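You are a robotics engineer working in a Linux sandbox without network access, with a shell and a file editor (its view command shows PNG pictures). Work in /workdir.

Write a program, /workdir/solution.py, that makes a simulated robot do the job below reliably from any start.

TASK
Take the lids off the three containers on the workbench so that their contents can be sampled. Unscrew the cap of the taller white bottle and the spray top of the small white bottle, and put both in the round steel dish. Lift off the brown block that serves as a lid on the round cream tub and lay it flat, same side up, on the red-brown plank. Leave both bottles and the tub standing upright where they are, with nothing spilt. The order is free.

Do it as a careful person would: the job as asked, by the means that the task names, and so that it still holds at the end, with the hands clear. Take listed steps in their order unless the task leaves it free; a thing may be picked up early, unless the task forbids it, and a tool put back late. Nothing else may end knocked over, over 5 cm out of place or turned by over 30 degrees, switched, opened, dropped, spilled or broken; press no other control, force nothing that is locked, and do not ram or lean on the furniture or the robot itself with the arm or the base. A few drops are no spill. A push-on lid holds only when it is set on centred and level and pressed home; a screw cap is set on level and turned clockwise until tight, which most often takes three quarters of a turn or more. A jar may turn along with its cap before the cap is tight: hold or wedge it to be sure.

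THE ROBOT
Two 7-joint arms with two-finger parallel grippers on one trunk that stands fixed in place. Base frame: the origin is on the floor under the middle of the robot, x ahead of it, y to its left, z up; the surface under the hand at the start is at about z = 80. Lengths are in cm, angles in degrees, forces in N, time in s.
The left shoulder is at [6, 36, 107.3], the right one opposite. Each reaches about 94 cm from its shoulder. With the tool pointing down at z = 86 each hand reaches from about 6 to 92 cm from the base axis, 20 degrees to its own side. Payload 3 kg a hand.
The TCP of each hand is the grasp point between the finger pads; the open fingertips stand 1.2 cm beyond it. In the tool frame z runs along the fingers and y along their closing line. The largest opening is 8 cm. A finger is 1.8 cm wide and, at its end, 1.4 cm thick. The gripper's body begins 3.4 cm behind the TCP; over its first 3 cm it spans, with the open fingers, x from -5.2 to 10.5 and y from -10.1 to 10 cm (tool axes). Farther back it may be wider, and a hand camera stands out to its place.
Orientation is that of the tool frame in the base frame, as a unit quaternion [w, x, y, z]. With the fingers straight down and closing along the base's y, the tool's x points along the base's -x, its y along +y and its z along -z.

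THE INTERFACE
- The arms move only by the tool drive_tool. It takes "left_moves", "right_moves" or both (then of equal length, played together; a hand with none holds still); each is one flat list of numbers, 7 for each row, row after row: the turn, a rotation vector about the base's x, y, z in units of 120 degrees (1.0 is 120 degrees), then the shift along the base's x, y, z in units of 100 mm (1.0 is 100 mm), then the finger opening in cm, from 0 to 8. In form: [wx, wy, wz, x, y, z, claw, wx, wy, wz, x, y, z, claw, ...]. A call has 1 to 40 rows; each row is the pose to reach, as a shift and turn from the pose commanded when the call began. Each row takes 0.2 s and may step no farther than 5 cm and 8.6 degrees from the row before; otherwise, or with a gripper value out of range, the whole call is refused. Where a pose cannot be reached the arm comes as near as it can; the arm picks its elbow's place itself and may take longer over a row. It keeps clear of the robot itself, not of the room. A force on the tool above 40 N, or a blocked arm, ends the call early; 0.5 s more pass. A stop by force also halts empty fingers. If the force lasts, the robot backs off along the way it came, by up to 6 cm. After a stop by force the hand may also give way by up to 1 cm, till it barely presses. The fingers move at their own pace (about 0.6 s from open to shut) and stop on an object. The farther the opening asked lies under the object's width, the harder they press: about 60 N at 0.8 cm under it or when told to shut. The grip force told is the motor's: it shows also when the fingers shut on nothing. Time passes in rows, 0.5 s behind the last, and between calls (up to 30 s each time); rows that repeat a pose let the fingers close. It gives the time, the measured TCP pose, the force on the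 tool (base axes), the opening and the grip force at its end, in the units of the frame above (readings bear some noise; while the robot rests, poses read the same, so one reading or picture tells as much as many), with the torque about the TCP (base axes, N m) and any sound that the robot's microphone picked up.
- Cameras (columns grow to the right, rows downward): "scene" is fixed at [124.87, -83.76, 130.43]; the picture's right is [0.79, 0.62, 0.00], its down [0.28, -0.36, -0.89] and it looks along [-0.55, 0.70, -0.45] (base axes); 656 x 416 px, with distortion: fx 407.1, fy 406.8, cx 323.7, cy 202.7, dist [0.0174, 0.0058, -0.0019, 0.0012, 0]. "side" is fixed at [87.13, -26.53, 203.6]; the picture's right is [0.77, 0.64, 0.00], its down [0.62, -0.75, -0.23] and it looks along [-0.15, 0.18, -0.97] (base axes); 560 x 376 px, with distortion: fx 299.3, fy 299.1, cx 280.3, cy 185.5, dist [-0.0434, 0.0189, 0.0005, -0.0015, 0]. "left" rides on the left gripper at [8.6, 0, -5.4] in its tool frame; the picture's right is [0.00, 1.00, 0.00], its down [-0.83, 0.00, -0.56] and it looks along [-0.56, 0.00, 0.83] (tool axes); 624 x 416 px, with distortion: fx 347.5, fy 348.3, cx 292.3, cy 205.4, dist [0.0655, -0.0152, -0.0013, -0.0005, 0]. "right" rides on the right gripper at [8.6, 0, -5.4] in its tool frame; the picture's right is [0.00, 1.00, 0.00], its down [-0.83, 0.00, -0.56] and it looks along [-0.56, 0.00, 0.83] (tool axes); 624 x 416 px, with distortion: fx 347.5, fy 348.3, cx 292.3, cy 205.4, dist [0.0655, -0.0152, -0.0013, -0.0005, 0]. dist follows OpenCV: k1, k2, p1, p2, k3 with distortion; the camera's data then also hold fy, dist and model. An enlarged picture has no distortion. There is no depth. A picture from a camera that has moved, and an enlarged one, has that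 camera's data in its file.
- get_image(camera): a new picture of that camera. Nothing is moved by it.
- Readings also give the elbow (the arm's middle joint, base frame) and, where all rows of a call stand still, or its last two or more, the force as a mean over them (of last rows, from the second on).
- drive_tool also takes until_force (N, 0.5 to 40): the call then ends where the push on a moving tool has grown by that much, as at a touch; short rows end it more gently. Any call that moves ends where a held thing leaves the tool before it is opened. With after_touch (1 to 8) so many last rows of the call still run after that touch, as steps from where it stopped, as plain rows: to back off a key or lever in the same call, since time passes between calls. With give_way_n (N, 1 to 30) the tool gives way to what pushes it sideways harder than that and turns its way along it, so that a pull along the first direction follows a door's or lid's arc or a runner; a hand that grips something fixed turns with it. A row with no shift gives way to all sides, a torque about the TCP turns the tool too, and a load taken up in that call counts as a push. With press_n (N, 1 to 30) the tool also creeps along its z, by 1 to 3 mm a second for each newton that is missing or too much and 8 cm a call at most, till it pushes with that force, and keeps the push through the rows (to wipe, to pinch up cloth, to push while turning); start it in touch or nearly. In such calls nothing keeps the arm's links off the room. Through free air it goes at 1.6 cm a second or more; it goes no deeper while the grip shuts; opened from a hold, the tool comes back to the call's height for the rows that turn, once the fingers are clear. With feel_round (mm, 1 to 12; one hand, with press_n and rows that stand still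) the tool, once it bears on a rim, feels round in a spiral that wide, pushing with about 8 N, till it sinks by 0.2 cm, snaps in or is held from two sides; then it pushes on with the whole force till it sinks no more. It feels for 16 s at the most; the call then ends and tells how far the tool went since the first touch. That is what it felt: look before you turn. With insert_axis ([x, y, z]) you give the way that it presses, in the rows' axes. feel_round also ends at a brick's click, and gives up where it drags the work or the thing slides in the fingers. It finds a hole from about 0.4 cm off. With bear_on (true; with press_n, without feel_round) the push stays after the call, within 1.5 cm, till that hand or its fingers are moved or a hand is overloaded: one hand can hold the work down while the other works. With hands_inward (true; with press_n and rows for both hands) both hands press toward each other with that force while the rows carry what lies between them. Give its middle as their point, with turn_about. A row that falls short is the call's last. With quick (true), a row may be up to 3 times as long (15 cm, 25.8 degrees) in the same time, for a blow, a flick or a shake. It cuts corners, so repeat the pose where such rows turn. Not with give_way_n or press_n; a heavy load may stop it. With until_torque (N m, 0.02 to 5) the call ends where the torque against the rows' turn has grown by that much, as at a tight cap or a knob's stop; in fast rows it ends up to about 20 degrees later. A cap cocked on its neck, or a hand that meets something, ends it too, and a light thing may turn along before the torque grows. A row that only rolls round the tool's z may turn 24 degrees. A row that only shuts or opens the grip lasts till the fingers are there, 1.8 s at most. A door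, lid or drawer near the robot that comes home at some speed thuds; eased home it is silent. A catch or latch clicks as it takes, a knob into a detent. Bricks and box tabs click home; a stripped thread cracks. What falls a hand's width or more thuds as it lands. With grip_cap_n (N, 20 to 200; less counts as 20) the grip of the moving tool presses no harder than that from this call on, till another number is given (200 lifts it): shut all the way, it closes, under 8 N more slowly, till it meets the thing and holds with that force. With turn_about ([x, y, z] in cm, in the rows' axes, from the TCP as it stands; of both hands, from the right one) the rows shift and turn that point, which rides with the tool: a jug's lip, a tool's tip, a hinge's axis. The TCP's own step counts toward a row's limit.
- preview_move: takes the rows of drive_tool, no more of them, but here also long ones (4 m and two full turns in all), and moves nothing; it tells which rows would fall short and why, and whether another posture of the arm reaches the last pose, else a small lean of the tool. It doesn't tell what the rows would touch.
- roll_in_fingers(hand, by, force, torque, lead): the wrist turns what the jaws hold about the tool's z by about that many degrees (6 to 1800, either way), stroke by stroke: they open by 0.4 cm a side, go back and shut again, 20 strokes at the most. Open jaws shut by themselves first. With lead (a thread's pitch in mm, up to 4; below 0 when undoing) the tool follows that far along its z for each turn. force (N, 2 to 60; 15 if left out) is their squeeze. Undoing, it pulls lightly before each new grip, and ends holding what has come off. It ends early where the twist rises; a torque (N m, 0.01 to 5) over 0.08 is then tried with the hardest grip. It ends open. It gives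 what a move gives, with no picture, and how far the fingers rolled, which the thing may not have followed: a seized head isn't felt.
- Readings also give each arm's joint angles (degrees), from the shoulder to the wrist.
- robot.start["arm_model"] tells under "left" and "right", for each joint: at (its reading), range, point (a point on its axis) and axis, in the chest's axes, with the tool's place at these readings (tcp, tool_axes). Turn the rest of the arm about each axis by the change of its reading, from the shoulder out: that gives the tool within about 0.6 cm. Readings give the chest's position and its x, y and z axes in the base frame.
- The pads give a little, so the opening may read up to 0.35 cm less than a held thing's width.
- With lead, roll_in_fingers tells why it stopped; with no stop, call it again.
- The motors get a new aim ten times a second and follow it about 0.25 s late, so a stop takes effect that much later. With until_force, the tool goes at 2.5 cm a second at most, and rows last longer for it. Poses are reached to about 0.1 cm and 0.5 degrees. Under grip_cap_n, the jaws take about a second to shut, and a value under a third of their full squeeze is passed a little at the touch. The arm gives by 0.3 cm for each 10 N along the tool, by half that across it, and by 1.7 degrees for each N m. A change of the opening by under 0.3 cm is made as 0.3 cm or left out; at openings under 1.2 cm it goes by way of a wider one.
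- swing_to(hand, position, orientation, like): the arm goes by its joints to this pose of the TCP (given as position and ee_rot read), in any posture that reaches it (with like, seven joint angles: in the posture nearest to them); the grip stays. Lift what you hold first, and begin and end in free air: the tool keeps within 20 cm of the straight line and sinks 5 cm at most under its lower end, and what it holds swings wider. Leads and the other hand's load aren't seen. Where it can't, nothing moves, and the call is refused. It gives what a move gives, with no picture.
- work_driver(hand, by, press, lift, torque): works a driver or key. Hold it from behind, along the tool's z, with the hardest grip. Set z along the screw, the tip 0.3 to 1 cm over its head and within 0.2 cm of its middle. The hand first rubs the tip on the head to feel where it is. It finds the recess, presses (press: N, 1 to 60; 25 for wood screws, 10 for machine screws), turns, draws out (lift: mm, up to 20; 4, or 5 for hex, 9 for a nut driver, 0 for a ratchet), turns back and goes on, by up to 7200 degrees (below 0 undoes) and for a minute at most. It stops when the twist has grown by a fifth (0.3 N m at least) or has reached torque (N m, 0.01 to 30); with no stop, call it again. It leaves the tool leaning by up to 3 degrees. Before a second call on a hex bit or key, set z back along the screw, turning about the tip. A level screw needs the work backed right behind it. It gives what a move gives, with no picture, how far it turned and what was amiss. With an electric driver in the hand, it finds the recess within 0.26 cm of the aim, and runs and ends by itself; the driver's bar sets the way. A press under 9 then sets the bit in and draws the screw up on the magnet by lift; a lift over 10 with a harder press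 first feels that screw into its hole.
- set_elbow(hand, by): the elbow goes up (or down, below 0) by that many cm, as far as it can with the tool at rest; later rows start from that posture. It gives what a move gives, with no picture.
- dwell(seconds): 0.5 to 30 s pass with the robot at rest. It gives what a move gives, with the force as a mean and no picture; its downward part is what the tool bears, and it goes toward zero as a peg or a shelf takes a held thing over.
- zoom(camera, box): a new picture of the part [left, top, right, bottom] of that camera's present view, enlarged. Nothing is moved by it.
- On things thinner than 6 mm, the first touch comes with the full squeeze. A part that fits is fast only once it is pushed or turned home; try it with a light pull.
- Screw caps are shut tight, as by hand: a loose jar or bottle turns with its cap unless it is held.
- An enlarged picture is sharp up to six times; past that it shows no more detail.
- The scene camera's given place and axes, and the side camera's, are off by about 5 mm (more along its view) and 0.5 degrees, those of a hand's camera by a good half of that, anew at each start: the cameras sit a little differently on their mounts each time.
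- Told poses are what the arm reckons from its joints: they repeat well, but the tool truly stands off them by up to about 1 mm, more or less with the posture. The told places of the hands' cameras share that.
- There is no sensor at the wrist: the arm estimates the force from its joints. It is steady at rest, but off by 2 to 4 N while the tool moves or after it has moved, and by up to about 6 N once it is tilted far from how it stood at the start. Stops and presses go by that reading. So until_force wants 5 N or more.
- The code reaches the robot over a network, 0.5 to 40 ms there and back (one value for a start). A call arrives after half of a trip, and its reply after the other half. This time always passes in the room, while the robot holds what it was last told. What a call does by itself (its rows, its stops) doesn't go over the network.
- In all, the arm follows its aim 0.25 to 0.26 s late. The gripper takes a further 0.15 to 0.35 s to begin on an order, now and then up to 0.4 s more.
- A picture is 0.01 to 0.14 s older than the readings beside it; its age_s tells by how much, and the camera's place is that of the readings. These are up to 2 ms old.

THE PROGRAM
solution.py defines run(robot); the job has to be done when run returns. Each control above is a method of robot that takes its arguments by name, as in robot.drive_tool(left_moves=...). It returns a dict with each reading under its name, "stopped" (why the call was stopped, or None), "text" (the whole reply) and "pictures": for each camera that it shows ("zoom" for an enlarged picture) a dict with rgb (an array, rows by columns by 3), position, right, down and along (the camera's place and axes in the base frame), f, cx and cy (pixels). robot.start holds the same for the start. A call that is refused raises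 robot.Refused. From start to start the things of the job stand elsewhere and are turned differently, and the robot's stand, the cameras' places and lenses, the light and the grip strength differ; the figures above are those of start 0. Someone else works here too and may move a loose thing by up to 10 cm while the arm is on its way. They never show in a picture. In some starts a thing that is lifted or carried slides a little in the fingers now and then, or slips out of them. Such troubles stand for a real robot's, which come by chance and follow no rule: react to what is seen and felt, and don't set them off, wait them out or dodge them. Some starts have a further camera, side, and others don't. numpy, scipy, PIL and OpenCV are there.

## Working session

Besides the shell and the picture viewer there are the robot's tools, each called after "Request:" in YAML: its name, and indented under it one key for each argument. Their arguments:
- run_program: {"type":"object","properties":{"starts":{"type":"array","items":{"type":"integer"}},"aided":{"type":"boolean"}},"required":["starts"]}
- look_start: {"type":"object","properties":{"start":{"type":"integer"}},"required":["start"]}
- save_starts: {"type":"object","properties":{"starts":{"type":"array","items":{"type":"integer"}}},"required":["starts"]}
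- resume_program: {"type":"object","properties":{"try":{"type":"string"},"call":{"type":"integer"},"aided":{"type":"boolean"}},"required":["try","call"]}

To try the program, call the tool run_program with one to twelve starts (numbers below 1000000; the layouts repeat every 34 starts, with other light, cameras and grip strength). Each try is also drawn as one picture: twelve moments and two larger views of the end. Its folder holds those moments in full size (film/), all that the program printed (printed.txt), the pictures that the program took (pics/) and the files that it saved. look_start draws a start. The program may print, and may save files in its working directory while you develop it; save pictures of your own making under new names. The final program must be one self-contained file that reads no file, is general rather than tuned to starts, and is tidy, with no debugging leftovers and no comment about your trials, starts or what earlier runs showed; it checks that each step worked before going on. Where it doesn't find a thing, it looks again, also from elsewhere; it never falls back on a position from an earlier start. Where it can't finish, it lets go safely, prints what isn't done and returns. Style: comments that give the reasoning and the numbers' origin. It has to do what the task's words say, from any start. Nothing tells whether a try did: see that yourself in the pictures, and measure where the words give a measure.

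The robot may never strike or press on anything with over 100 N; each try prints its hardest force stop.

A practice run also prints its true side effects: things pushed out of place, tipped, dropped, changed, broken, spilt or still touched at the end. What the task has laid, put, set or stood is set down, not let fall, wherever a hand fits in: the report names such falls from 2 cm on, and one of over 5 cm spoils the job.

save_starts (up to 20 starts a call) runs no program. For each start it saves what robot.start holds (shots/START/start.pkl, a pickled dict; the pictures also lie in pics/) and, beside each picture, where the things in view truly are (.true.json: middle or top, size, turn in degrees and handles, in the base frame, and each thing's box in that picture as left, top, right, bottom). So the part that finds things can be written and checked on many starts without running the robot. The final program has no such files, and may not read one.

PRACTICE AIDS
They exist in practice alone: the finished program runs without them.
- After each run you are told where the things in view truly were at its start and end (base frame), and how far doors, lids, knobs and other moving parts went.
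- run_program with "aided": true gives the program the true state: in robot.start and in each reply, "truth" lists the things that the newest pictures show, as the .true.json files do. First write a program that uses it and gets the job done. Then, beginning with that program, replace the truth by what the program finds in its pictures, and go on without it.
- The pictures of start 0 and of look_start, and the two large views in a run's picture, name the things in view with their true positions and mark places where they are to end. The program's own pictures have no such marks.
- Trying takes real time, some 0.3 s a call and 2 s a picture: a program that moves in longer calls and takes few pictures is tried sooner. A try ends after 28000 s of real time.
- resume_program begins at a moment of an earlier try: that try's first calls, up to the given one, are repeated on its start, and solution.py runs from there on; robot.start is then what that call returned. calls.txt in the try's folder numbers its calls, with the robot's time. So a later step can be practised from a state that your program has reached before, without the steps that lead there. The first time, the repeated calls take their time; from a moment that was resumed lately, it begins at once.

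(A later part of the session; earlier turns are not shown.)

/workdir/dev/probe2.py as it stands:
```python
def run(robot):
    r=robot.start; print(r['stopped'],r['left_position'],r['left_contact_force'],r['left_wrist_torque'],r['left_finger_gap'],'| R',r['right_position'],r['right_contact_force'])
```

```bash
cd /workdir && cp dev/final_c.py solution.py
```

```text
(no output)
```

```bash
cd /workdir; cp dev/probe2.py solution.py
```

```text
(no output)
```

Request:
resume_program:
  try: "runs/053_start1055"
  call: 162

```text
start 1055: the program ran to its end; ended at 238 s after 0 calls; force stops 1, the hardest at 40 N; side effects: spray bottle is still touched; spray bottle/cap is still touched; picture: runs/067_start1055/film.png
truly, at the start (base frame, cm): refill bottle middle [60.5, -1.2, 87.4], turned -170.0 degrees; steel parts dish middle [55.4, 33.0, 81.9], turned -11.0 degrees; small spray bottle middle [71.1, 16.6, 85.1], turned -42.0 degrees; sanding block middle [68.0, -10.0, 90.0], turned 90.0 degrees; hardwood plank middle [61.4, -39.0, 80.9], turned -84.0 degrees; spray button middle [71.1, 16.6, 91.5], slid to -0.0 (shut 0.0, open 0.4); sprayer collar middle [71.1, 16.6, 89.8], turned -42.0 degrees; bottle cap middle [60.5, -1.2, 94.3], turned -170.0 degrees; screw tub middle [68.0, -10.0, 84.3], turned 90.0 degrees
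truly, at the end (base frame, cm): refill bottle middle [60.6, -0.7, 87.4], turned -166.0 degrees; steel parts dish middle [55.4, 33.0, 81.9], turned -11.0 degrees; small spray bottle middle [71.0, 16.7, 85.1], turned -42.0 degrees; sanding block middle [61.7, -39.1, 83.3], turned 96.0 degrees; hardwood plank middle [61.4, -39.0, 80.9], turned -84.0 degrees; sprayer collar middle [54.5, 32.1, 81.5], turned -48.0 degrees; spray button middle [54.1, 31.5, 83.1], slid to -0.0 (shut 0.0, open 0.4); bottle cap middle [56.9, 34.0, 81.2], turned 101.0 degrees; screw tub middle [68.0, -10.0, 84.3], turned 90.0 degrees; sanding pad middle [102.2, 15.1, 81.7], turned 90.0 degrees; edge band strip middle [102.0, 6.9, 80.6], turned 128.0 degrees; plastic chip middle [106.9, 19.1, 80.1], turned 125.0 degrees; steel rule middle [112.5, 10.0, 87.3], turned 162.0 degrees; steel tube offcut middle [107.1, -8.1, 82.5], turned 140.0 degrees; drill shaving middle [98.4, 51.4, 80.4], turned -176.0 degrees
truly, parts that move: spray button slides from 0 (shut) to 4 (open) mm: -0 at the start, -0 to -0 on the way, -0 at the end
stopped in row 34 (left hand): the force on the tool passed its limit at 40 N (the readings are from after the stop); the commanded pose is now the measured one [54.37, 31.89, 81.78] [0.7, 0.1, -0.7] [0.07, -0.11, -0.06] 2.27 | R [71.0, 16.67, 85.92] [2.7, 0.6, -0.2]
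```

Request:
resume_program:
  try: "runs/053_start1085"
  call: 223

```text
start 1085: the program ran to its end; ended at 308 s after 0 calls; force stops 1, the hardest at 40 N; side effects: spray bottle is still touched; picture: runs/068_start1085/film.png
truly, at the start (base frame, cm): refill bottle middle [60.3, 27.4, 87.4], turned 5.0 degrees; steel parts dish middle [75.1, 44.3, 81.9], turned -86.0 degrees; small spray bottle middle [81.3, 13.4, 85.1], turned 27.0 degrees; sanding block middle [78.0, -5.0, 90.0], turned 90.0 degrees; hardwood plank middle [81.3, -37.5, 80.9], turned 85.0 degrees; bottle cap middle [60.3, 27.4, 94.3], turned 5.0 degrees; spray button middle [81.3, 13.4, 91.5], slid to -0.0 (shut 0.0, open 0.4); sprayer collar middle [81.3, 13.4, 89.8], turned 27.0 degrees; screw tub middle [78.0, -5.0, 84.3], turned 90.0 degrees
truly, at the end (base frame, cm): refill bottle middle [60.3, 27.4, 87.4], turned 5.0 degrees; steel parts dish middle [75.3, 44.3, 81.9], turned -86.0 degrees; small spray bottle middle [78.0, 19.5, 85.1], turned 27.0 degrees; sanding block middle [81.3, -37.5, 83.3], turned 85.0 degrees; hardwood plank middle [81.3, -37.5, 80.9], turned 85.0 degrees; bottle cap middle [76.0, 43.1, 81.2], turned 5.0 degrees; screw tub middle [78.0, -5.0, 84.3], turned 90.0 degrees; spray button middle [74.9, 46.4, 82.8], slid to -0.0 (shut 0.0, open 0.4); sprayer collar middle [74.9, 46.4, 81.1], turned -63.0 degrees; sanding pad middle [112.3, 20.0, 81.7], turned 90.0 degrees; edge band strip middle [112.0, 11.9, 80.6], turned 127.0 degrees; plastic chip middle [116.9, 24.1, 80.1], turned 125.0 degrees; steel rule middle [122.5, 15.0, 87.3], turned 162.0 degrees
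truly, parts that move: spray button slides from 0 (shut) to 4 (open) mm: -0 at the start, -0 to -0 on the way, -0 at the end
stopped in row 1 (left hand): the force on the tool passed its limit at 40 N (the readings are from after the stop); the commanded pose is now the measured one [78.0, 19.49, 90.61] [-2.3, 0.8, 1.8] [0.06, -0.21, -0.11] 1.8 | R [41.96, -40.02, 117.95] [0.6, 0.7, -1.7]
```

```bash
cd /workdir && cp dev/final_c.py solution.py
```

```text
(no output)
```

```bash
cd /workdir && ls && wc -l src/* && cat dev/build.sh && cat src/5_motion*
```

```text
__pycache__
dev
pics
runs
shots
solution.py
src
src_old
start0
   92 src/1_head.py
  186 src/2_kin.py
  288 src/3_vision.py
  229 src/3b_eyes.py
  260 src/4_plan.py
  173 src/5_motion.py
  419 src/6_task.py
 1647 total
cd /workdir
# dev build (with logger) by default; "final" strips it
if [ "$1" = final ]; then cat src/1_head.py src/2_kin.py src/3_vision.py src/4_plan.py src/3b_eyes.py src/5_motion.py src/6_task.py | grep -v '#dev$' > solution.py
else cat src/1_head.py src/2_kin.py src/3_vision.py src/4_plan.py src/3b_eyes.py src/5_motion.py src/6_task.py dev/logger.py $1 > solution.py; fi
python -m pyflakes solution.py 2>/dev/null || python -m py_compile solution.py


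# ---------------------------------------------------------------- moving the hands

ROW_TIME = 0.2      # s for each row of drive_tool


class Hand:
    """One arm's controls.  rig holds the robot, its last readings and the known things."""

    def __init__(self, rig, side):
        self.rig, self.side = rig, side
        self.kin = Kinematics(rig.reading, side)
        self.aim = self.pose            # the commanded pose, from which drive_tool's rows count
        self.claw = 8.0

    def read(self, name):
        return np.array(self.rig.reading[f"{self.side}_{name}"])

    @property
    def pose(self):
        w, x, y, z = self.read("ee_rot")
        return self.read("position"), Rotation.from_quat([x, y, z, w]).as_matrix()

    @property
    def joints(self):
        return self.read("joint angles")

    @property
    def balls(self):
        return self.kin.balls(self.joints)[0], self.kin.radius

    @property
    def is_level(self):
        return self.aim[1][2, 2] > -0.5

    def holds(self, width):
        """Whether the fingers press on something about that wide (the pads give by up to 0.35)."""
        return -0.5 < self.read("finger_gap") - width < 0.4 and self.read("finger_force") > 8

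    def drive(self, poses, **options):
        """Play the poses as rows.  Gives why the robot stopped early, or None."""
        for first in range(0, len(poses), 40):
            rows = [[*Rotation.from_matrix(axes @ self.aim[1].T).as_rotvec(degrees=True) / 120,
                     *(position - self.aim[0]) / 10, self.claw] for position, axes in poses[first:first + 40]]
            stopped = self.rig.call("drive_tool", **{f"{self.side}_moves": np.ravel(rows).tolist()}, **options)
            self.aim = self.pose if stopped else poses[first:first + 40][-1]
            if stopped:
                return stopped
        return None

    def go(self, *poses, step=4.0, **options):
        """Go through the poses along straight lines; anything met on the way is trouble."""
        stopped = self.drive(along([self.aim, *poses], step, 8.0)[1:], **options)
        miss = np.linalg.norm(self.pose[0] - poses[-1][0])
        if stopped or miss > 1.0:
            self.aim = self.pose
            raise Trouble(f"the {self.side} hand did not arrive: {stopped or 'out of reach'}")

    def nudge(self, shift, **options):
        self.go((self.aim[0] + shift, self.aim[1]), **options)

    def descend(self, pose):
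        """The last few cm down round a thing.  Should a finger land on something, the hand backs off at once."""
        start = self.aim
        try:
            self.go(pose, until_force=10)
        except Trouble:
            self.drive(between(self.aim, start, 2.0, 8.0))
            raise

    def regain_aim(self):
        """Go back to where the hand was meant to be: at a stop by force it may give way by up to 1."""
        meant = self.aim
        if np.linalg.norm(self.pose[0] - meant[0]) > 0.4:
            self.aim = self.pose
            self.go(meant, step=0.5)

    def rise(self, height=HOVER_Z):
        if self.aim[0][2] < BENCH + height - 0.5:
            self.go(raised(self.aim, height))

    def set_claw(self, opening, force=None):
        self.claw = opening
        self.drive([self.aim], **({"grip_cap_n": force} if force else {}))

    def release(self):
        """Open by 1 only and slide the pads off backward: a thing can cling to a pad for a few
        seconds, and a finger that opened wide would take it along."""
        self.set_claw(min(8.0, float(self.read("finger_gap")) + 1.0))
        if self.is_level:
            self.nudge(-STAND_OFF * self.aim[1][:, 2], step=0.8)
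            self.set_claw(8.0)          # the fingertips are still beside the bottle as they rise
        else:
            self.nudge(STAND_OFF * UP, step=0.8)

    def give_up(self):
        """Set down whatever the hand holds where it is, and let go."""
        if self.claw == 0 and not self.is_level and self.read("finger_gap") > 1.0:
            self.touch_down(1.5)            # at the lowest, the fingertips end just over the bench
        if self.claw == 0 or self.aim[0][2] < BENCH + HOVER_Z - 0.5:
            self.release()

    def glide(self, pose, speed):
        """A straight move that starts and ends softly and peaks at that speed in cm/s."""
        (start, axes), shift = self.aim, pose[0] - self.aim[0]
        ramp = np.linspace(0, np.pi, 4 + int(np.pi / 2 * np.linalg.norm(shift) / (ROW_TIME * speed)))
        stopped = self.drive([(start + shift * t, axes) for t in (1 - np.cos(ramp[1:])) / 2])
        if stopped:
            raise Trouble(f"the {self.side} hand did not arrive: {stopped}")

    def touch_down(self, height):
        """Lower to that TCP height and up to 0.2 beyond, ending at the first touch.  The force
        reading wanders by up to 4 in motion, hence 7."""
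        return self.drive(between(self.aim, raised(self.aim, height - 0.2), 0.16, 8.0), until_force=7)

    def travel(self, pose, joints):
        """Go to a pose in free air and take up that posture.  The arm swings by its joints, at the
        lowest of several heights at which the swing keeps 3 from everything."""
        posts, other = posts_of(self.rig.things), self.rig.other(self).balls
        best = None
        for height in (HOVER_Z, HOVER_Z + 7, HOVER_Z + 14, HOVER_Z + 22):
            ends = [self.kin.follow(along([end, raised(end, max(height, end[0][2] - BENCH))]), q)
                    for end, q in ((self.aim, self.joints), (pose, joints))]
            if all(len(end) for end in ends):
                swing = np.linspace(ends[0][0, -1], ends[1][0, -1], 25)
                room = self.kin.room(swing, posts, other)
                if best is None or room > best[0]:
                    best = room, height, swing
                if room >= 3:
                    break
        # From a tight spot, a swing that gets no tighter will do.
        if best is None or best[0] < min(0.0, self.kin.room(self.joints[None], posts, other) - 0.5):
            raise Trouble(f"no free way for the {self.side} hand")
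        _, height, swing = best
        self.rise(height)
        # Short swings cannot stray far from the way that was checked.
        pieces = int(np.ceil(max(1.0, np.abs(swing[-1] - swing[0])[:6].max() / 70)))
        for q in np.linspace(swing[0], swing[-1], pieces + 1)[1:]:
            position, axes = self.kin.pose(q)
            x, y, z, w = Rotation.from_matrix(axes).as_quat()
            stopped = self.rig.call("swing_to", hand=self.side, position=position.tolist(),
                                    orientation=[float(v) for v in (w, x, y, z)], like=q.tolist())
            self.aim = self.pose
            if stopped:
                raise Trouble(f"the {self.side} arm's swing was stopped: {stopped}")
        self.go(pose)

    def first_free(self, poses, clear_of=None):
        """The first of the poses that the arm reaches with room to spare, as (pose, joints), or None."""
        posts, other = posts_of(self.rig.things), self.rig.other(self).balls
        for pose in poses:
            paths = [path for path in self.kin.follow([pose], np.vstack([self.joints, self.kin.guesses(pose)]))
                     if self.kin.room(path, posts, other) >= 3
                     and (clear_of is None or self.kin.room(path, posts, clear_of) >= 3)]
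            if paths:
                # An upright elbow (joint 3 near 0) first, then the shortest swing.
                path = min(paths, key=lambda p: 3 * abs(p[0, 2]) + np.abs(p[0] - self.joints).max() / 3)
                return pose, path[0]
        return None

    def visit(self, poses, clear_of=None):
        goal = self.first_free(poses, clear_of)
        if goal is None:
            raise Trouble(f"the {self.side} hand finds no place to go")
        self.travel(*goal)

    def park(self):
        """Out of the other arm's way: high up in front of its own shoulder."""
        y = self.kin.shoulder[1]
        poses = [(at_height((42, y + np.sign(y) * out), 38), pointing_down(0)) for out in (4, 14)]
        if np.linalg.norm(self.aim[0] - poses[0][0]) > 0.1:
            self.visit(poses)
```

```bash
cd /workdir && cat src/6_task* | head -420
```

```text
# ---------------------------------------------------------------- the job

CARRY_STEP = 2.0    # cm a row with a load: slow enough that a thing that slips out does not roll far
IN_PLACE = 1.2      # a bottle this near to its spot is left there; a quarter of what the task allows


class Job:
    def __init__(self, robot):
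        self.robot, self.reading = robot, dict(robot.start)
        self.left, self.right = Hand(self, "left"), Hand(self, "right")
        self.things = {}            # name: place
        self.lost = set()           # things that have left their place there and have to be sought
        self.loosened = set()       # bottles whose top has had its first stroke
        self.opened = set()         # bottles whose top is off
        self.homes = {}             # bottle: where it stood before a hand took hold of it

    def call(self, control, **arguments):
        try:
            self.reading.update(getattr(self.robot, control)(**arguments))
        except self.robot.Refused as refusal:
            raise Trouble(f"{control} was refused: {refusal}") from refusal
        return self.reading["stopped"]

    def other(self, hand):
        return self.right if hand is self.left else self.left

    def knows(self, name):
        return name in self.things and name not in self.lost

    def in_dish(self, name):
        return name in TOPS and self.knows(name) and self.things[name][3] == DISH_FLOOR

    def view(self, hand, name):
        """Look at a thing from over the bench, once whatever was lost has been sought."""
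        if name not in self.things:
            self.lost.add(name)
        for key in SURE:
            if key in self.lost and key not in TOPS:
                self.eyes.hunt(key)
        self.other(hand).park()
        headings = (-30, -60, 0, 30, -90) if hand is self.left else (20, 0, 50, -30)
        hand.visit(viewpoints(self.things[name], headings))
        return self.eyes.look(hand, need=name)

    def confirm(self, hand, name, planned, measure=True):
        """Look again on the way to a thing; gives its fresh place unless it or a neighbour has been moved."""
        self.eyes.look(hand, need=name if measure else None)
        for key, place in planned.items():
            limit = 2 * MOVED if key == "block" else MOVED      # a leaning block's place varies with the view
            moved = (key in self.lost and key not in TOPS) or distance(self.things[key], place) > limit
            if moved and distance(place, planned[name]) < 45:
                raise Trouble(f"the {key} has been moved")
        return self.things[name]

    def in_hand(self, hand, name):
        """Note a thing as hanging in the hand.  It counts as lost until it has been set down: if it
        slips out, the search begins here."""
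        position, axes = hand.pose
        foot = position[2] - BENCH - (BLOCK_GRIP if name == "block" else 1.0)
        self.things[name] = np.array([*position[:2], bearing(axes[:, 1]) + 90, foot])
        self.lost.add(name)

    def carry(self, hand, name, way):
        try:
            hand.go(*way, step=CARRY_STEP)
        finally:
            self.in_hand(hand, name)

    def set_down(self, hand, name, height, width, foot):
        """Lower the thing in the hand until it touches, let go and rise."""
        hand.touch_down(height)
        if not hand.holds(width):
            raise Trouble(f"the {name} slipped out")
        self.things[name][3] = foot
        self.lost.discard(name)
        hand.release()
        hand.rise()

    # ------------------------------------------------------------ the block

    def block_is_laid(self):
        """Whether it lies on the plank, with its middle so far in that nothing juts out."""
        if not (self.knows("block") and self.knows("plank")):
            return False
        block = self.things["block"]
        off = np.abs(offset_from(self.things["plank"], block))
        return block[3] == PLANK[2] and (off < (PLANK - BLOCK)[:2] / 2).all()

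    def lay_block(self):
        hand = self.right
        self.view(hand, "plank")
        self.view(hand, "block")
        if self.block_is_laid():
            return
        planned = dict(self.things)
        plan = plan_block(hand.kin, planned)
        if plan is None:
            raise Trouble("no way to take the block to the plank")
        grasp, shift, spin, joints = plan
        off = grasp[0] - at_height(planned["block"], 0)
        hand.set_claw(8.0)
        hand.travel(raised(grasp, HOVER_Z), joints)
        for height in (HOVER_Z, grasp[0][2] - BENCH + 5.5):
            hand.go(raised(grasp, height))
            grasp = at_height(self.confirm(hand, "block", planned), 0) + off, grasp[1]
        hand.go((grasp[0] + 4 * UP, grasp[1]))
        hand.descend(grasp)
        hand.set_claw(0.0, force=200)
        if not hand.holds(BLOCK[1]):
            raise Trouble("the fingers missed the block")
        way = block_way(grasp, self.things, shift, spin)
        self.carry(hand, "block", way[:-1])
        try:
            self.confirm(hand, "plank", {"plank": planned["plank"]})
        except Trouble:
            self.carry(hand, "block", way[-2::-1])      # back to where it lay safely
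            raise
        self.set_down(hand, "block", PLANK[2] + BLOCK_GRIP, BLOCK[1], PLANK[2])
        self.things["block"][:2] -= (turn("z", spin) @ off)[:2]
        self.eyes.look(hand, need="block")
        self.view(hand, "plank")
        if not self.block_is_laid():
            raise Trouble("the block does not lie squarely on the plank")

    # ------------------------------------------------------------ the bottles

    def shift_bottle(self, name, goal):
        """Carry a bottle by its top to goal, just clear of the bench."""
        hand, bottle = self.left, BOTTLES[name]
        planned = dict(self.things)
        bare = name in self.opened      # then it is taken by the neck: slimmer, and with the shoulder just below
        height, width = bottle.grip_z + 0.25 * bare, 2 * bottle.lid_radius - 0.4 * bare
        plan = plan_shift(hand.kin, bottle, planned[name], goal, posts_of(planned, [name]), self.eyes.is_bare)
        if plan is None:
            raise Trouble(f"no free way to carry the {name}")
        poses, joints = plan
        axes = poses[0][1]
        hand.set_claw(6.0)
        hand.travel((at_height(planned[name], HOVER_Z), axes), joints)
        place = self.confirm(hand, name, planned)
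        hand.go((at_height(place, height + 4.5), axes))
        place = self.confirm(hand, name, planned)
        hand.descend((at_height(place, height), axes))
        if bare:        # the fingertips may graze the shoulder: they should meet it slowly, from 0.2 a side
            hand.set_claw(width + 0.4)
        hand.set_claw(0.0, force=200)
        if not hand.holds(width):
            raise Trouble(f"the fingers missed the {name}")
        self.homes.setdefault(name, place[:2])
        try:
            hand.nudge(CARRY_LIFT * UP)
            for start, end in zip(poses[::2], poses[1::2]):
                hand.go((hand.aim[0], start[1]))
                hand.glide(raised(end, height + CARRY_LIFT), speed=6.0)
        finally:
            self.things[name] = np.array([*hand.pose[0][:2], 0.0, 0.0])
            hand.drive([raised(hand.aim, height)])
        hand.release()
        hand.rise()
        self.eyes.look(hand, need=name)
        if distance(self.things[name], goal) > IN_PLACE:
            raise Trouble(f"the {name} did not get there")

    def hold_bottle(self, name, plan):
        """Bring the right hand's fingers round the bottle while the left hand's camera watches."""
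        hand, planned = self.right, dict(self.things)
        hover, short, _ = hold_poses(planned[name], plan.hold_heading)
        holder = hand.kin.balls(plan.hold_joints)[0], hand.kin.radius
        self.left.visit(viewpoints(planned[name], (-90, -60, -120, -30)), clear_of=holder)
        hand.set_claw(8.0)
        hand.travel(hover, plan.hold_joints)
        place = self.confirm(self.left, name, planned)
        _, short, _ = hold_poses(place, plan.hold_heading)
        hand.go(raised(short, 17.0))        # still over the bottle's top
        self.confirm(self.left, name, planned)
        hand.go(short, step=1.5)
        place = self.confirm(hand, name, planned)
        hand.go(hold_poses(place, plan.hold_heading)[2], step=1.0)
        hand.set_claw(0.0, force=200)
        if not hand.holds(2 * BOTTLES[name].radius):
            raise Trouble(f"the holding hand missed the {name}")
        self.homes.setdefault(name, place[:2])

    def unscrew(self, name, plan):
        """Turn the top off stroke by stroke; ends with it in the left hand, clear of the neck."""
        hand, bottle = self.left, BOTTLES[name]
        planned = dict(self.things)
        top = at_height(self.right.aim[0], bottle.grip_z)       # the holding pads have centred the bottle
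        first = pointing_down(plan.turn_heading, plan.turn_lean)
        open_claw = 2 * bottle.lid_radius + 1.2
        hand.set_claw(open_claw + 0.6)
        hand.travel(raised((top, first), HOVER_Z), plan.turn_joints)
        self.confirm(hand, name, planned, measure=False)
        hand.go((top + 4.5 * UP, first))
        hand.descend((top, first))
        pitch = 0.4 * plan.stroke / 360         # the thread rises 0.4 a turn
        for turned in range(0, 900, plan.stroke):       # the thread is about one turn long; allow for slip
            hand.set_claw(0.0, force=200)
            if not hand.holds(2 * bottle.lid_radius):
                raise Trouble(f"the fingers missed the {bottle.lid}")
            # Once the top is loose, 0.25 more than the thread's rise keeps a pull of 3 on it, so
            # that it comes off where the thread ends instead of being wrenched there.  A loose
            # top takes 0.15 N m, a tight one 0.7.
            loose = name in self.loosened
            shares = np.linspace(0, 1, int(plan.stroke / 7.5) + 1)[1:]
            rows = [(top + (pitch + 0.25 * loose) * min(1.0, 0.4 + share) * UP, turn("z", share * plan.stroke) @ first)
                    for share in shares]
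            hand.drive(rows, **({"until_torque": 0.6} if loose else {}))
            self.loosened.add(name)
            dbg("stroke", name, hand)  #dev
            if self.comes_off(bottle):
                self.opened.add(name)
                return
            hand.set_claw(open_claw)
            self.right.regain_aim()
            top = top + pitch * UP * (turned < 360)
            hand.go((top, first))
        raise Trouble(f"the {bottle.lid} does not come off")

    def comes_off(self, bottle):
        """Pull lightly at the top, and lift it clear of the neck if it follows.  A pull of 0.7 parts
        the hands by as much if it is free; if the thread holds, both hands rise together."""
        hand, start = self.left, self.left.aim
        apart = hand.pose[0][2] - self.right.pose[0][2]
        hand.drive([(start[0] + 0.7 * UP, start[1])])
        dbg("pull", hand.pose[0][2] - self.right.pose[0][2] - apart, hand)  #dev
        if hand.pose[0][2] - self.right.pose[0][2] < apart + 0.7 / 2:
            hand.drive([(start[0] - 0.25 * UP, start[1])])      # no pull is left when the fingers open
            return False
        stopped = hand.drive(between(hand.aim, raised(hand.aim, bottle.grip_z + 2.5), 0.5, 8.0), until_force=10)
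        if not hand.holds(2 * bottle.lid_radius):
            raise Trouble(f"the {bottle.lid} slipped out")
        return not stopped

    def put_in_dish(self, lid):
        """Set the top in the left hand down in the dish, following the dish if that has been moved."""
        hand, width = self.left, float(self.left.read("finger_gap"))
        self.in_hand(hand, lid)
        for _ in range(4):
            dish = self.things["dish"]
            taken = [self.things[key] for key in filter(self.in_dish, TOPS)]
            way = plan_dish(hand.kin, hand.aim, hand.joints, self.things, taken, self.right.balls)
            if way is None:
                raise Trouble("no way to the dish")
            self.carry(hand, lid, way[:-1])
            try:
                self.eyes.look(hand, need="dish")
            except Trouble:
                self.seek_dish(lid)
                continue
            if distance(self.things["dish"], dish) < MOVED:
                break
        else:
            raise Trouble("the dish does not stay in one place")
        self.set_down(hand, lid, DISH_GRIP, width, DISH_FLOOR)
        if not self.eyes.finds_in_dish(self.eyes.look(hand, need="dish"), lid):
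            self.lost.add(lid)
            raise Trouble(f"the {lid} does not show in the dish")

    def seek_dish(self, lid):
        """Find the dish again with the top still in the hand."""
        hand, start = self.left, raised(self.left.aim, HOVER_Z)
        del self.things[lid]
        try:
            self.leave_bottle()
            self.view(hand, "dish")
        except Trouble:
            hand.visit([start])         # where the dish was, there is room to set the top down
            raise
        finally:
            self.in_hand(hand, lid)

    def leave_bottle(self):
        """The holding hand lets go, once the other is out of its way."""
        self.left.park()
        self.right.give_up()
        self.right.rise()

    def open_bottle(self, name):
        bottle, arms = BOTTLES[name], (self.left.kin, self.right.kin)
        self.view(self.left, "dish")
        view = self.view(self.left, name)
        if name in self.homes and not self.eyes.top_is_on(view, name):      # it came off in a failed attempt
            self.opened.add(name)
            return
        plan = plan_opening(*arms, bottle, self.things[name][:2], posts_of(self.things, [name]))
        if plan is None:
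            spot = plan_station(*arms, bottle, self.things[name][:2], posts_of(self.things, [name]), self.eyes.is_bare)
            if spot is None:
                raise Trouble(f"no spot where both hands can work on the {name}")
            self.shift_bottle(name, spot)
            plan = plan_opening(*arms, bottle, self.things[name][:2], posts_of(self.things, [name]))
            if plan is None:
                raise Trouble(f"the hands cannot work on the {name} here")
        self.hold_bottle(name, plan)
        self.unscrew(name, plan)
        self.put_in_dish(bottle.lid)
        self.leave_bottle()

    def fetch_top(self, name):
        """Find the bottle's top, which has slipped out, and put it in the dish."""
        hand, lid = self.left, BOTTLES[name].lid
        if self.eyes.top_is_on(self.view(hand, name), name):        # it fell back on the neck
            self.opened.discard(name)
            self.things.pop(lid, None)
            return
        # The other top's edges might pass for this one's: if that is in the dish, the bench is searched first.
        view = self.view(hand, "dish")
        if not any(map(self.in_dish, TOPS)) and self.eyes.finds_in_dish(view, lid):
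            return
        try:
            if not self.knows(lid):
                self.eyes.hunt(lid)
        except Trouble:
            if self.eyes.finds_in_dish(view, lid):
                return
            raise
        self.view(hand, lid)
        if plan_pickup(hand.kin, lid, self.things) is None:
            self.make_room(lid)
        planned = dict(self.things)
        plan = plan_pickup(hand.kin, lid, planned)
        if plan is None:
            raise Trouble(f"no way to take the {lid} where it lies")
        grasp, joints = plan
        hand.set_claw(5.0)
        hand.travel(raised(grasp, HOVER_Z), joints)
        for over in (14.0, 5.0):
            hand.go((grasp[0] + over * UP, grasp[1]))
            grasp = np.r_[self.confirm(hand, lid, planned)[:2], grasp[0][2]], grasp[1]
        hand.go((grasp[0] + 3.5 * UP, grasp[1]))
        hand.descend(grasp)
        hand.set_claw(0.0, force=200)
        if hand.read("finger_gap") < 1.0:
            raise Trouble(f"the fingers missed the {lid}")
        self.put_in_dish(lid)

    def make_room(self, lid):
        """If a bottle bars the way to a top on the bench, carry it aside; it is put back later."""
        arm, top = self.left.kin, self.things[lid]
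        name = min(BOTTLES, key=lambda key: distance(self.things.get(key, (0, 0)), top))
        bottle, place, posts = BOTTLES[name], self.things[name], posts_of(self.things, [name])
        for reach, veer in itertools.product((6, 10), (0, 30, -30, 60, -60, 90, -90)):
            spot = place + np.r_[reach * direction(bearing(place - top) + veer), 0]
            ways = (plan_shift(arm, bottle, a, b, posts, self.eyes.is_bare) for a, b in ((place, spot), (spot, place)))
            free = self.eyes.is_bare(spot) and post_clearance(at_height(spot, 0)[None], bottle.radius, posts) > 2
            if free and plan_pickup(arm, lid, {**self.things, name: spot}) and all(ways):
                self.shift_bottle(name, spot)
                return

    def put_back(self, name):
        self.view(self.left, name)
        if distance(self.things[name], self.homes[name]) > IN_PLACE:
            self.shift_bottle(name, self.homes[name])
        del self.homes[name]

    # ------------------------------------------------------------ the whole

    def steps_left(self):
        """What is still to do, as (what that means, step, its arguments)."""
        if not self.eyes.overview:
            return [("the bench has not been looked over", self.eyes.survey)]
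        steps = [] if self.block_is_laid() else [("the block is not on the plank", self.lay_block)]
        for name, bottle in BOTTLES.items():
            if name not in self.opened:
                steps.append((f"the {name} is still shut", self.open_bottle, name))
            elif not self.in_dish(bottle.lid):
                steps.append((f"the {bottle.lid} is not in the dish", self.fetch_top, name))
            if name in self.homes:
                steps.append((f"the {name} is not back in its place", self.put_back, name))
        return steps

    def inspect(self):
        """Look the finished work over; whatever is amiss shows up in steps_left."""
        for name in (*BOTTLES, "dish"):
            self.view(self.left, name)
        for name in ("tub", "plank", "block"):
            self.view(self.right, name)

    def work(self):
        """Take the steps that are left, each up to five times, then look the work over."""
        failures = collections.Counter()
        inspected = False
        while True:
            # A step that has failed twice waits for the others, which may clear its way.
            steps = [step for step in self.steps_left() if failures[step[0]] < 5]
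            steps.sort(key=lambda step: failures[step[0]] // 2)
            if not steps and (inspected or failures["inspect"] >= 2):
                return
            label, step, *arguments = steps[0] if steps else ("inspect", self.inspect)
            dbg("step", label, self.left)  #dev
            try:
                step(*arguments)
                inspected = not steps
            except (Trouble, LookupError, ValueError, cv2.error) as trouble:    # the latter from an unusable picture
                print(f"{trouble}; looking again")
                failures[label] += 1
                self.get_clear()

    def get_clear(self):
        """Let go and withdraw both hands, the upper one first.  One stage's failure does not bar the next."""
        for hand, stage in itertools.product((self.left, self.right), (Hand.give_up, Hand.rise, Hand.park)):
            hand.aim = hand.pose
            try:
                stage(hand)
            except Trouble as trouble:
                print(trouble)


def run(robot):
    job = Job(robot)
    instrument(job)  #dev
    job.work()
    job.get_clear()
    for label, *_ in job.steps_left():
        print("not done:", label)
```

```bash
cd /workdir && cat src/1_head* src/3b_eyes*
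```

```text
"""Open two bottles and a tub on a workbench with a two-armed robot.

The right hand lays the block on the plank.  Then, for each bottle, it holds the body from the side
while the left hand unscrews the top and sets it in the dish.  A bottle that the two hands cannot
work on where it stands is carried, just clear of the bench, to the nearest spot where they can, and
is put back afterwards.  Things are found by fitting their outlines to the hand cameras' pictures,
and are looked at again before each approach and after each step.

Lengths are in cm, angles in degrees, forces in N.  The sizes of the things and of the hand's parts
are their given dimensions, with the details measured in enlarged pictures.  A thing's place is
(x, y, heading, height of its foot over the bench); a pose is (TCP position, tool axes as columns).
"""
import collections
import itertools
from dataclasses import dataclass

import cv2
import numpy as np
from scipy.optimize import least_squares
from scipy.spatial.transform import Rotation

BENCH = 80.0                    # height of the bench top, as given with the task
UP = np.array([0.0, 0.0, 1.0])


@dataclass(frozen=True)
class Bottle:
    lid: str            # name of its screw top
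    radius: float       # of the body
    lid_radius: float
    grip_z: float       # TCP height over the bench at which the pads cover the top's ribbed band
    lean: float         # how far the turning hand leans away from the holding hand's camera


# The fingertips stand 1.2 beyond the TCP: at these heights they stay above the tall bottle's neck
# ring (13.1) and the small one's shoulder.  The holding hand's camera reaches 16.7 over the bench,
# higher than the small bottle; a lean of 22 degrees keeps the hands 1.2 apart there.
BOTTLES = {"tall bottle": Bottle("cap", 2.45, 1.4, 14.55, 0.0),
           "spray bottle": Bottle("spray top", 1.9, 1.2, 10.05, 22.0)}
BLOCK = np.array([11.0, 6.2, 3.0])
PLANK = np.array([38.0, 9.5, 1.8])
TUB_HEIGHT = 8.5
DISH_FLOOR = 0.4    # height of its inner face over the bench
TOPS = [bottle.lid for bottle in BOTTLES.values()]

# For clearance, round things are stacks of upright posts: (radius, height of the top).
POSTS = {"tall bottle": [(2.5, 11.8), (1.5, 15.1)], "spray bottle": [(1.95, 8.8), (1.25, 12.4)],
         "tub": [(3.85, TUB_HEIGHT)], "dish": [(7.1, 3.8)], "cap": [(1.7, 2.8)], "spray top": [(2.1, 3.3)]}


class Trouble(Exception):
    """A step did not work out; the caller tidies up, looks again and may retry."""


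def unit(v):
    return v / np.linalg.norm(v, axis=-1, keepdims=True)


def turn(axis, degrees):
    return Rotation.from_euler(axis, degrees, degrees=True).as_matrix()


def direction(heading):
    return turn("z", heading)[:, 0]


def bearing(v):
    return float(np.degrees(np.arctan2(v[1], v[0])))


def at_height(xy, height):
    return np.array([xy[0], xy[1], BENCH + height])


def distance(a, b):
    return float(np.hypot(a[0] - b[0], a[1] - b[1]))


def offset_from(origin, place):
    """A place's offset along and across the heading of the place origin."""
    return (np.r_[place[:2] - origin[:2], 0.0] @ turn("z", origin[2]))[:2]


def pointing_down(heading, lean=0.0):
    """Tool axes with the fingers down and the camera looking along heading.  A positive lean tips
    the wrist that way, about the closing line, so that the pads stay upright."""
    return turn("z", heading) @ turn("y", lean) @ np.diag([-1.0, 1.0, -1.0])


def pointing_level(heading):
    """Tool axes with the fingers level along heading and the camera on top."""
    return turn("z", heading) @ np.array([[0.0, 0.0, 1.0], [0.0, -1.0, 0.0], [1.0, 0.0, 0.0]])


# ---------------------------------------------------------------- finding things

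WORKSPACE = np.array([[42.0, -62.0], [98.0, 80.0]])     # the part of the bench that the arms reach
MOVED = 0.8         # a thing found this far from where it was has been moved; fits are good to 0.3

# The least support of a find; straight edges and small things have more look-alikes on a workbench.
# The most distinct things come first: once known, they are blanked out for the others.
SURE = {"plank": 0.8, "tall bottle": 0.6, "dish": 0.6, "spray bottle": 0.6, "block": 0.7, "tub": 0.6,
        "cap": 0.75, "spray top": 0.75}

# Spots that each hand looks at, and from which heading.  Together they cover the workspace from
# several sides, which the cameras' calibration needs too.
SURVEY = {"left": [((66, 48), 30), ((68, 28), -35), ((66, 18), -90)],
          "right": [((72, -34), -30), ((73, -24), 25), ((72, -12), 70)]}


class Eyes:
    """Keeps job.things true to what the hand cameras see."""

    def __init__(self, job):
        self.job, self.things = job, job.things
        self.mounts = np.zeros((2, 6))
        self.lies = {}              # top: the one of its shapes in which it was found
        self.overview = []          # the survey's views

    def view_of(self, hand, picture):
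        other = self.job.other(hand)
        centres, radii = other.balls
        arm = other.kin.link < 7
        # The other arm's links and hand with 1 to spare, and all four fingers.
        balls = [np.c_[centres[arm], radii[arm] + 1], np.c_[placed(HAND, other.pose), HAND[:, 3] + 1][HAND[:, 2] < -3]]
        for either in (hand, other):
            fingers = finger_balls(either.read("finger_gap"))
            balls.append(np.c_[placed(fingers, either.pose), fingers[:, 3]])
        return View(picture, self.mounts[int(hand.side == "right")], np.vstack(balls))

    def snap(self, hand):
        self.job.call("get_image", camera=hand.side)
        return self.view_of(hand, self.job.reading["pictures"][hand.side])

    def shapes(self, name):
        return SHAPES["open " + name if name in self.job.opened else name]

    def shape(self, name):
        return COVERS[name] if self.job.in_dish(name) else self.lies.get(name) or self.shapes(name)[0]

    def scenes(self, views, name, colour):
        """The views with the other things blanked out: they hide this one, or have its colour.
        What it stands on or in does neither."""
        under = {"block": ("tub", "plank"), **dict.fromkeys(TOPS, ("dish", "plank"))}.get(name, ("plank",))
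        others = [(self.shape(key), place) for key, place in self.things.items() if key != name and key not in under]
        return [(view, view.masked(colour, others)) for view in views]

    def haunts(self, name):
        """How and where a thing may lie, as (shape, height of its foot, corners of the area)."""
        shapes = self.shapes(name)
        haunts = [(shape, 0.0, WORKSPACE) for shape in shapes]
        if name == "block":
            haunts.append((shapes[0], TUB_HEIGHT, WORKSPACE))
        if name in ("block", *TOPS) and "plank" in self.things:
            area = self.things["plank"][:2] + PLANK[0] * np.array([[-0.5], [0.5]])
            haunts += [(shape, PLANK[2], area) for shape in shapes]
        return haunts

    def rests(self, name, place):
        """Whether a thing could be at this place: on what gives its foot that height, and not inside another."""
        if name in ("block", *TOPS) and "plank" in self.things and place[3] < TUB_HEIGHT:
            off = np.abs(offset_from(self.things["plank"], place))
            if (off < PLANK[:2] / 2).all() != (place[3] > 0):
                return False
        if name in TOPS:        # not under the dish, nor some pale thing that lay there before
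            if "dish" in self.things and distance(place, self.things["dish"]) < 5.0 or not self.is_bare(place, 0.5):
                return False
        solid = [key for key in (*BOTTLES, "tub") if key != name and key in self.things and key not in self.job.lost]
        return name == "block" or all(distance(place, self.things[key]) > POSTS[key][0][0] + 0.7 for key in solid)

    def find(self, name, views, area=WORKSPACE, least_seen=1.2):
        """The best fit of a thing within the area, if it is a good one."""
        fits = []
        for shape, foot, corners in self.haunts(name):
            low, high = np.maximum(corners[0], area[0]), np.minimum(corners[1], area[1])
            if (low < high).all():
                scenes = self.scenes(views, name, shape.colour)
                places = search(scenes, shape, low, high, foot)
                fits += [fit_outline(scenes, shape, place, 2 * shape.slack) for place in places]
        fits = [fit for fit in fits if fit.seen >= least_seen and self.rests(name, fit.place)]
        best = max(fits, key=lambda fit: fit.support - 0.1 / fit.seen, default=None)
        log(self, "find", name, fits)  #dev
        return best if best and best.support >= SURE[name] else None

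    def note(self, name, fit, last=None):
        last = self.things.get(name, last)
        if name == "dish" and last is not None:
            for lid in filter(self.job.in_dish, TOPS):          # they go where the dish goes
                self.things[lid] = self.things[lid] + np.r_[(fit.place - last)[:2], 0, 0]
        if name == "block" and fit.place[3] == TUB_HEIGHT:
            # The block hides most of the tub, but shows where that is.
            if not self.job.knows("tub") or distance(self.things["tub"], fit.place) > 3.0:
                self.things["tub"] = np.r_[fit.place[:2], 0.0, 0.0]
                self.job.lost.discard("tub")
        self.things[name] = fit.place
        if name in TOPS:
            self.lies[name] = fit.shape
        self.job.lost.discard(name)

    def survey(self):
        """Look the whole bench over, calibrate the cameras and find the things."""
        job, views = self.job, []
        for hand in (job.left, job.right):
            views += [self.snap(hand), *self.tour(hand, SURVEY[hand.side], HIGH_VIEWS)]
            hand.park()
        calibrate(views, self.mounts)
        self.overview = views
        for name in SURE:
            if name not in TOPS and not job.knows(name):
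                job.lost.add(name)
                fit = self.find(name, views)
                if fit:
                    self.note(name, fit)
        for name, place in self.things.items():
            shape = self.shape(name)
            self.note(name, fit_outline(self.scenes(views, name, shape.colour), shape, place, 0.6))

    def tour(self, hand, stations, ranges):
        """A view from each station (spot, heading) that the arm can get to."""
        for spot, heading in stations:
            goal = hand.first_free(viewpoints(np.array(spot), (heading,), ranges))
            if goal:
                hand.travel(*goal)
                yield self.snap(hand)

    def hunt(self, name):
        """Seek a lost thing: from several sides of where it last was, then all over the bench."""
        job, views = self.job, []
        last = self.things.pop(name, None)
        job.lost.discard(name)
        rightward = name in ("plank", "block", "tub") if last is None else last[1] < -5
        for hand in (job.right, job.left) if rightward else (job.left, job.right):
            job.other(hand).park()
            mirror = 1 if hand is job.left else -1
            near = [] if last is None else [(last[:2], mirror * heading) for heading in (-30, 25, -90, -140)]
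            far = [(spot, heading - mirror * 20) for spot, heading in SURVEY[hand.side]]
            for view in self.tour(hand, near + far, NEAR_VIEWS + HIGH_VIEWS):
                views.append(view)
                fit = len(views) >= 2 and self.find(name, views[-4:])
                if fit:
                    self.note(name, fit, last)
                    return
        raise Trouble(f"the {name} cannot be found")

    def look(self, hand, need=None):
        """One picture: measure the thing that is needed afresh, and see whether the upright things,
        which could be knocked, are still in their places.  Gives the view."""
        view = self.snap(hand)
        if need:
            self.follow(view, need, needed=True)
        for name in (*BOTTLES, "tub", "dish"):
            if name != need and name in self.things and view.depth(at_height(self.things[name], 0)) < 65:
                self.follow(view, name, needed=False)
        if need in self.job.lost:
            raise Trouble(f"the {need} is not where it was")
        return view

    def follow(self, view, name, needed):
        """Update a thing's place from one view.  One that is only seen in passing, maybe from afar,
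        keeps its place unless it has clearly left it."""
        shape, place = self.shape(name), self.things[name]
        scenes = self.scenes([view], name, shape.colour)
        fit = fit_outline(scenes, shape, place, 2 * shape.slack)
        log(self, "follow" if needed else "passing", name, [fit])  #dev
        if fit.seen * (1 - fit.blank) < (0.05 if needed else 0.4):
            return                                  # out of sight, or against the pale floor: nothing new is known
        around = place[:2] + [[-13], [13]]          # the task says that things are moved by 10 at most
        near = distance(fit.place, place) < 2 * MOVED
        if fit.support < ((SURE[name] - 0.1) * (1 - fit.blank) if near else SURE[name]):
            fit = self.find(name, [view], around, least_seen=0.5)
        elif name == "plank" and fit.support < 0.9:     # moved lengthwise, it still fits but for its ends
            fit = max(fit, self.find(name, [view], around, least_seen=0.5) or fit, key=lambda fit: fit.support)
        if fit and (needed or distance(fit.place, place) > 2 * MOVED):
            self.note(name, fit)
        elif not fit and (needed or self.is_gone(view, scenes[0][1], shape, place)):
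            self.job.lost.add(name)

    @staticmethod
    def is_gone(view, image, shape, place):
        """Whether the bench shows where the thing should be."""
        points, _ = view.outline(shape, place, 40)
        inside = sample(image, view.project((points + points.mean(0)) / 2))
        return np.sum(inside < 0.15) > 0.5 * np.isfinite(inside).sum()

    def finds_in_dish(self, view, lid):
        """Whether a top lies in the dish; its place is noted if it was not known.  The steel is as
        pale as the tops, but shades smoothly: a top's sharp edges cover a tenth of the floor."""
        if not self.job.knows("dish"):
            return False
        floor = box_surface((-3.2, -3.2, 0), (3.2, 3.2, 0), 0.1)
        floor = at_height(self.things["dish"], DISH_FLOOR) + floor[np.linalg.norm(floor, axis=1) < 3.2]
        sharp = sample(self.scenes([view], lid, "sharp")[0][1], view.project(floor)) > 0.05
        log(self, "dish", lid, sharp.mean())  #dev
        # From low down, the rim and the floor's own edge would get in the way.
        if sharp.mean() < 0.02 or unit(view.position - floor[0])[2] < 0.75:
            return False
        if not self.job.in_dish(lid):
            self.things[lid] = np.r_[floor[sharp, :2].mean(0), 0.0, DISH_FLOOR]
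            self.job.lost.discard(lid)
        return True

    def top_is_on(self, view, name):
        """Whether a bottle that is seen from above ends in a face as white as its flank.  An open
        neck, or the bench behind it, is less than half as white."""
        place, (body, *_, top) = self.things[name], SHAPES[name][0].parts
        face = view.project(at_height(place, top[:, 2].max()) + lathe((0.45, 0))[::4])
        flank = view.project(at_height(place, 0) + body * [0.5, 0.5, 1])
        white = np.exp(view.maps["grey"]) * view.maps["pale"]
        return np.nanmean(sample(white, face)) > 0.65 * np.nanpercentile(sample(white, flank), 80)

    def is_bare(self, spot, radius=4.0):
        """Whether the survey showed bench all round a spot, but for where the known things stand."""
        def bench_share(points):
            pale = np.array([sample(view.masked("pale"), view.project(points)) for view in self.overview])
            known = post_clearance(points[:, None], 0.0, posts_of(self.things)) < 1.0
            return np.where(known, 1.0, (pale < 0.3).sum(0) / np.maximum(np.isfinite(pale).sum(0), 1))

        # The floor takes on the bench's colour in patches, so the bench's near edge is judged along its length.
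        line = np.linspace(*(at_height((min(spot[0] - radius, 65), y), 0) for y in (-50, 65)), 60)
        ring = at_height(spot, 0) + lathe((radius / 2, 0), (radius, 0))[::4]
        return bool(np.mean(bench_share(line) > 0.6) > 0.7 and (bench_share(ring) > 0.3).all())
```

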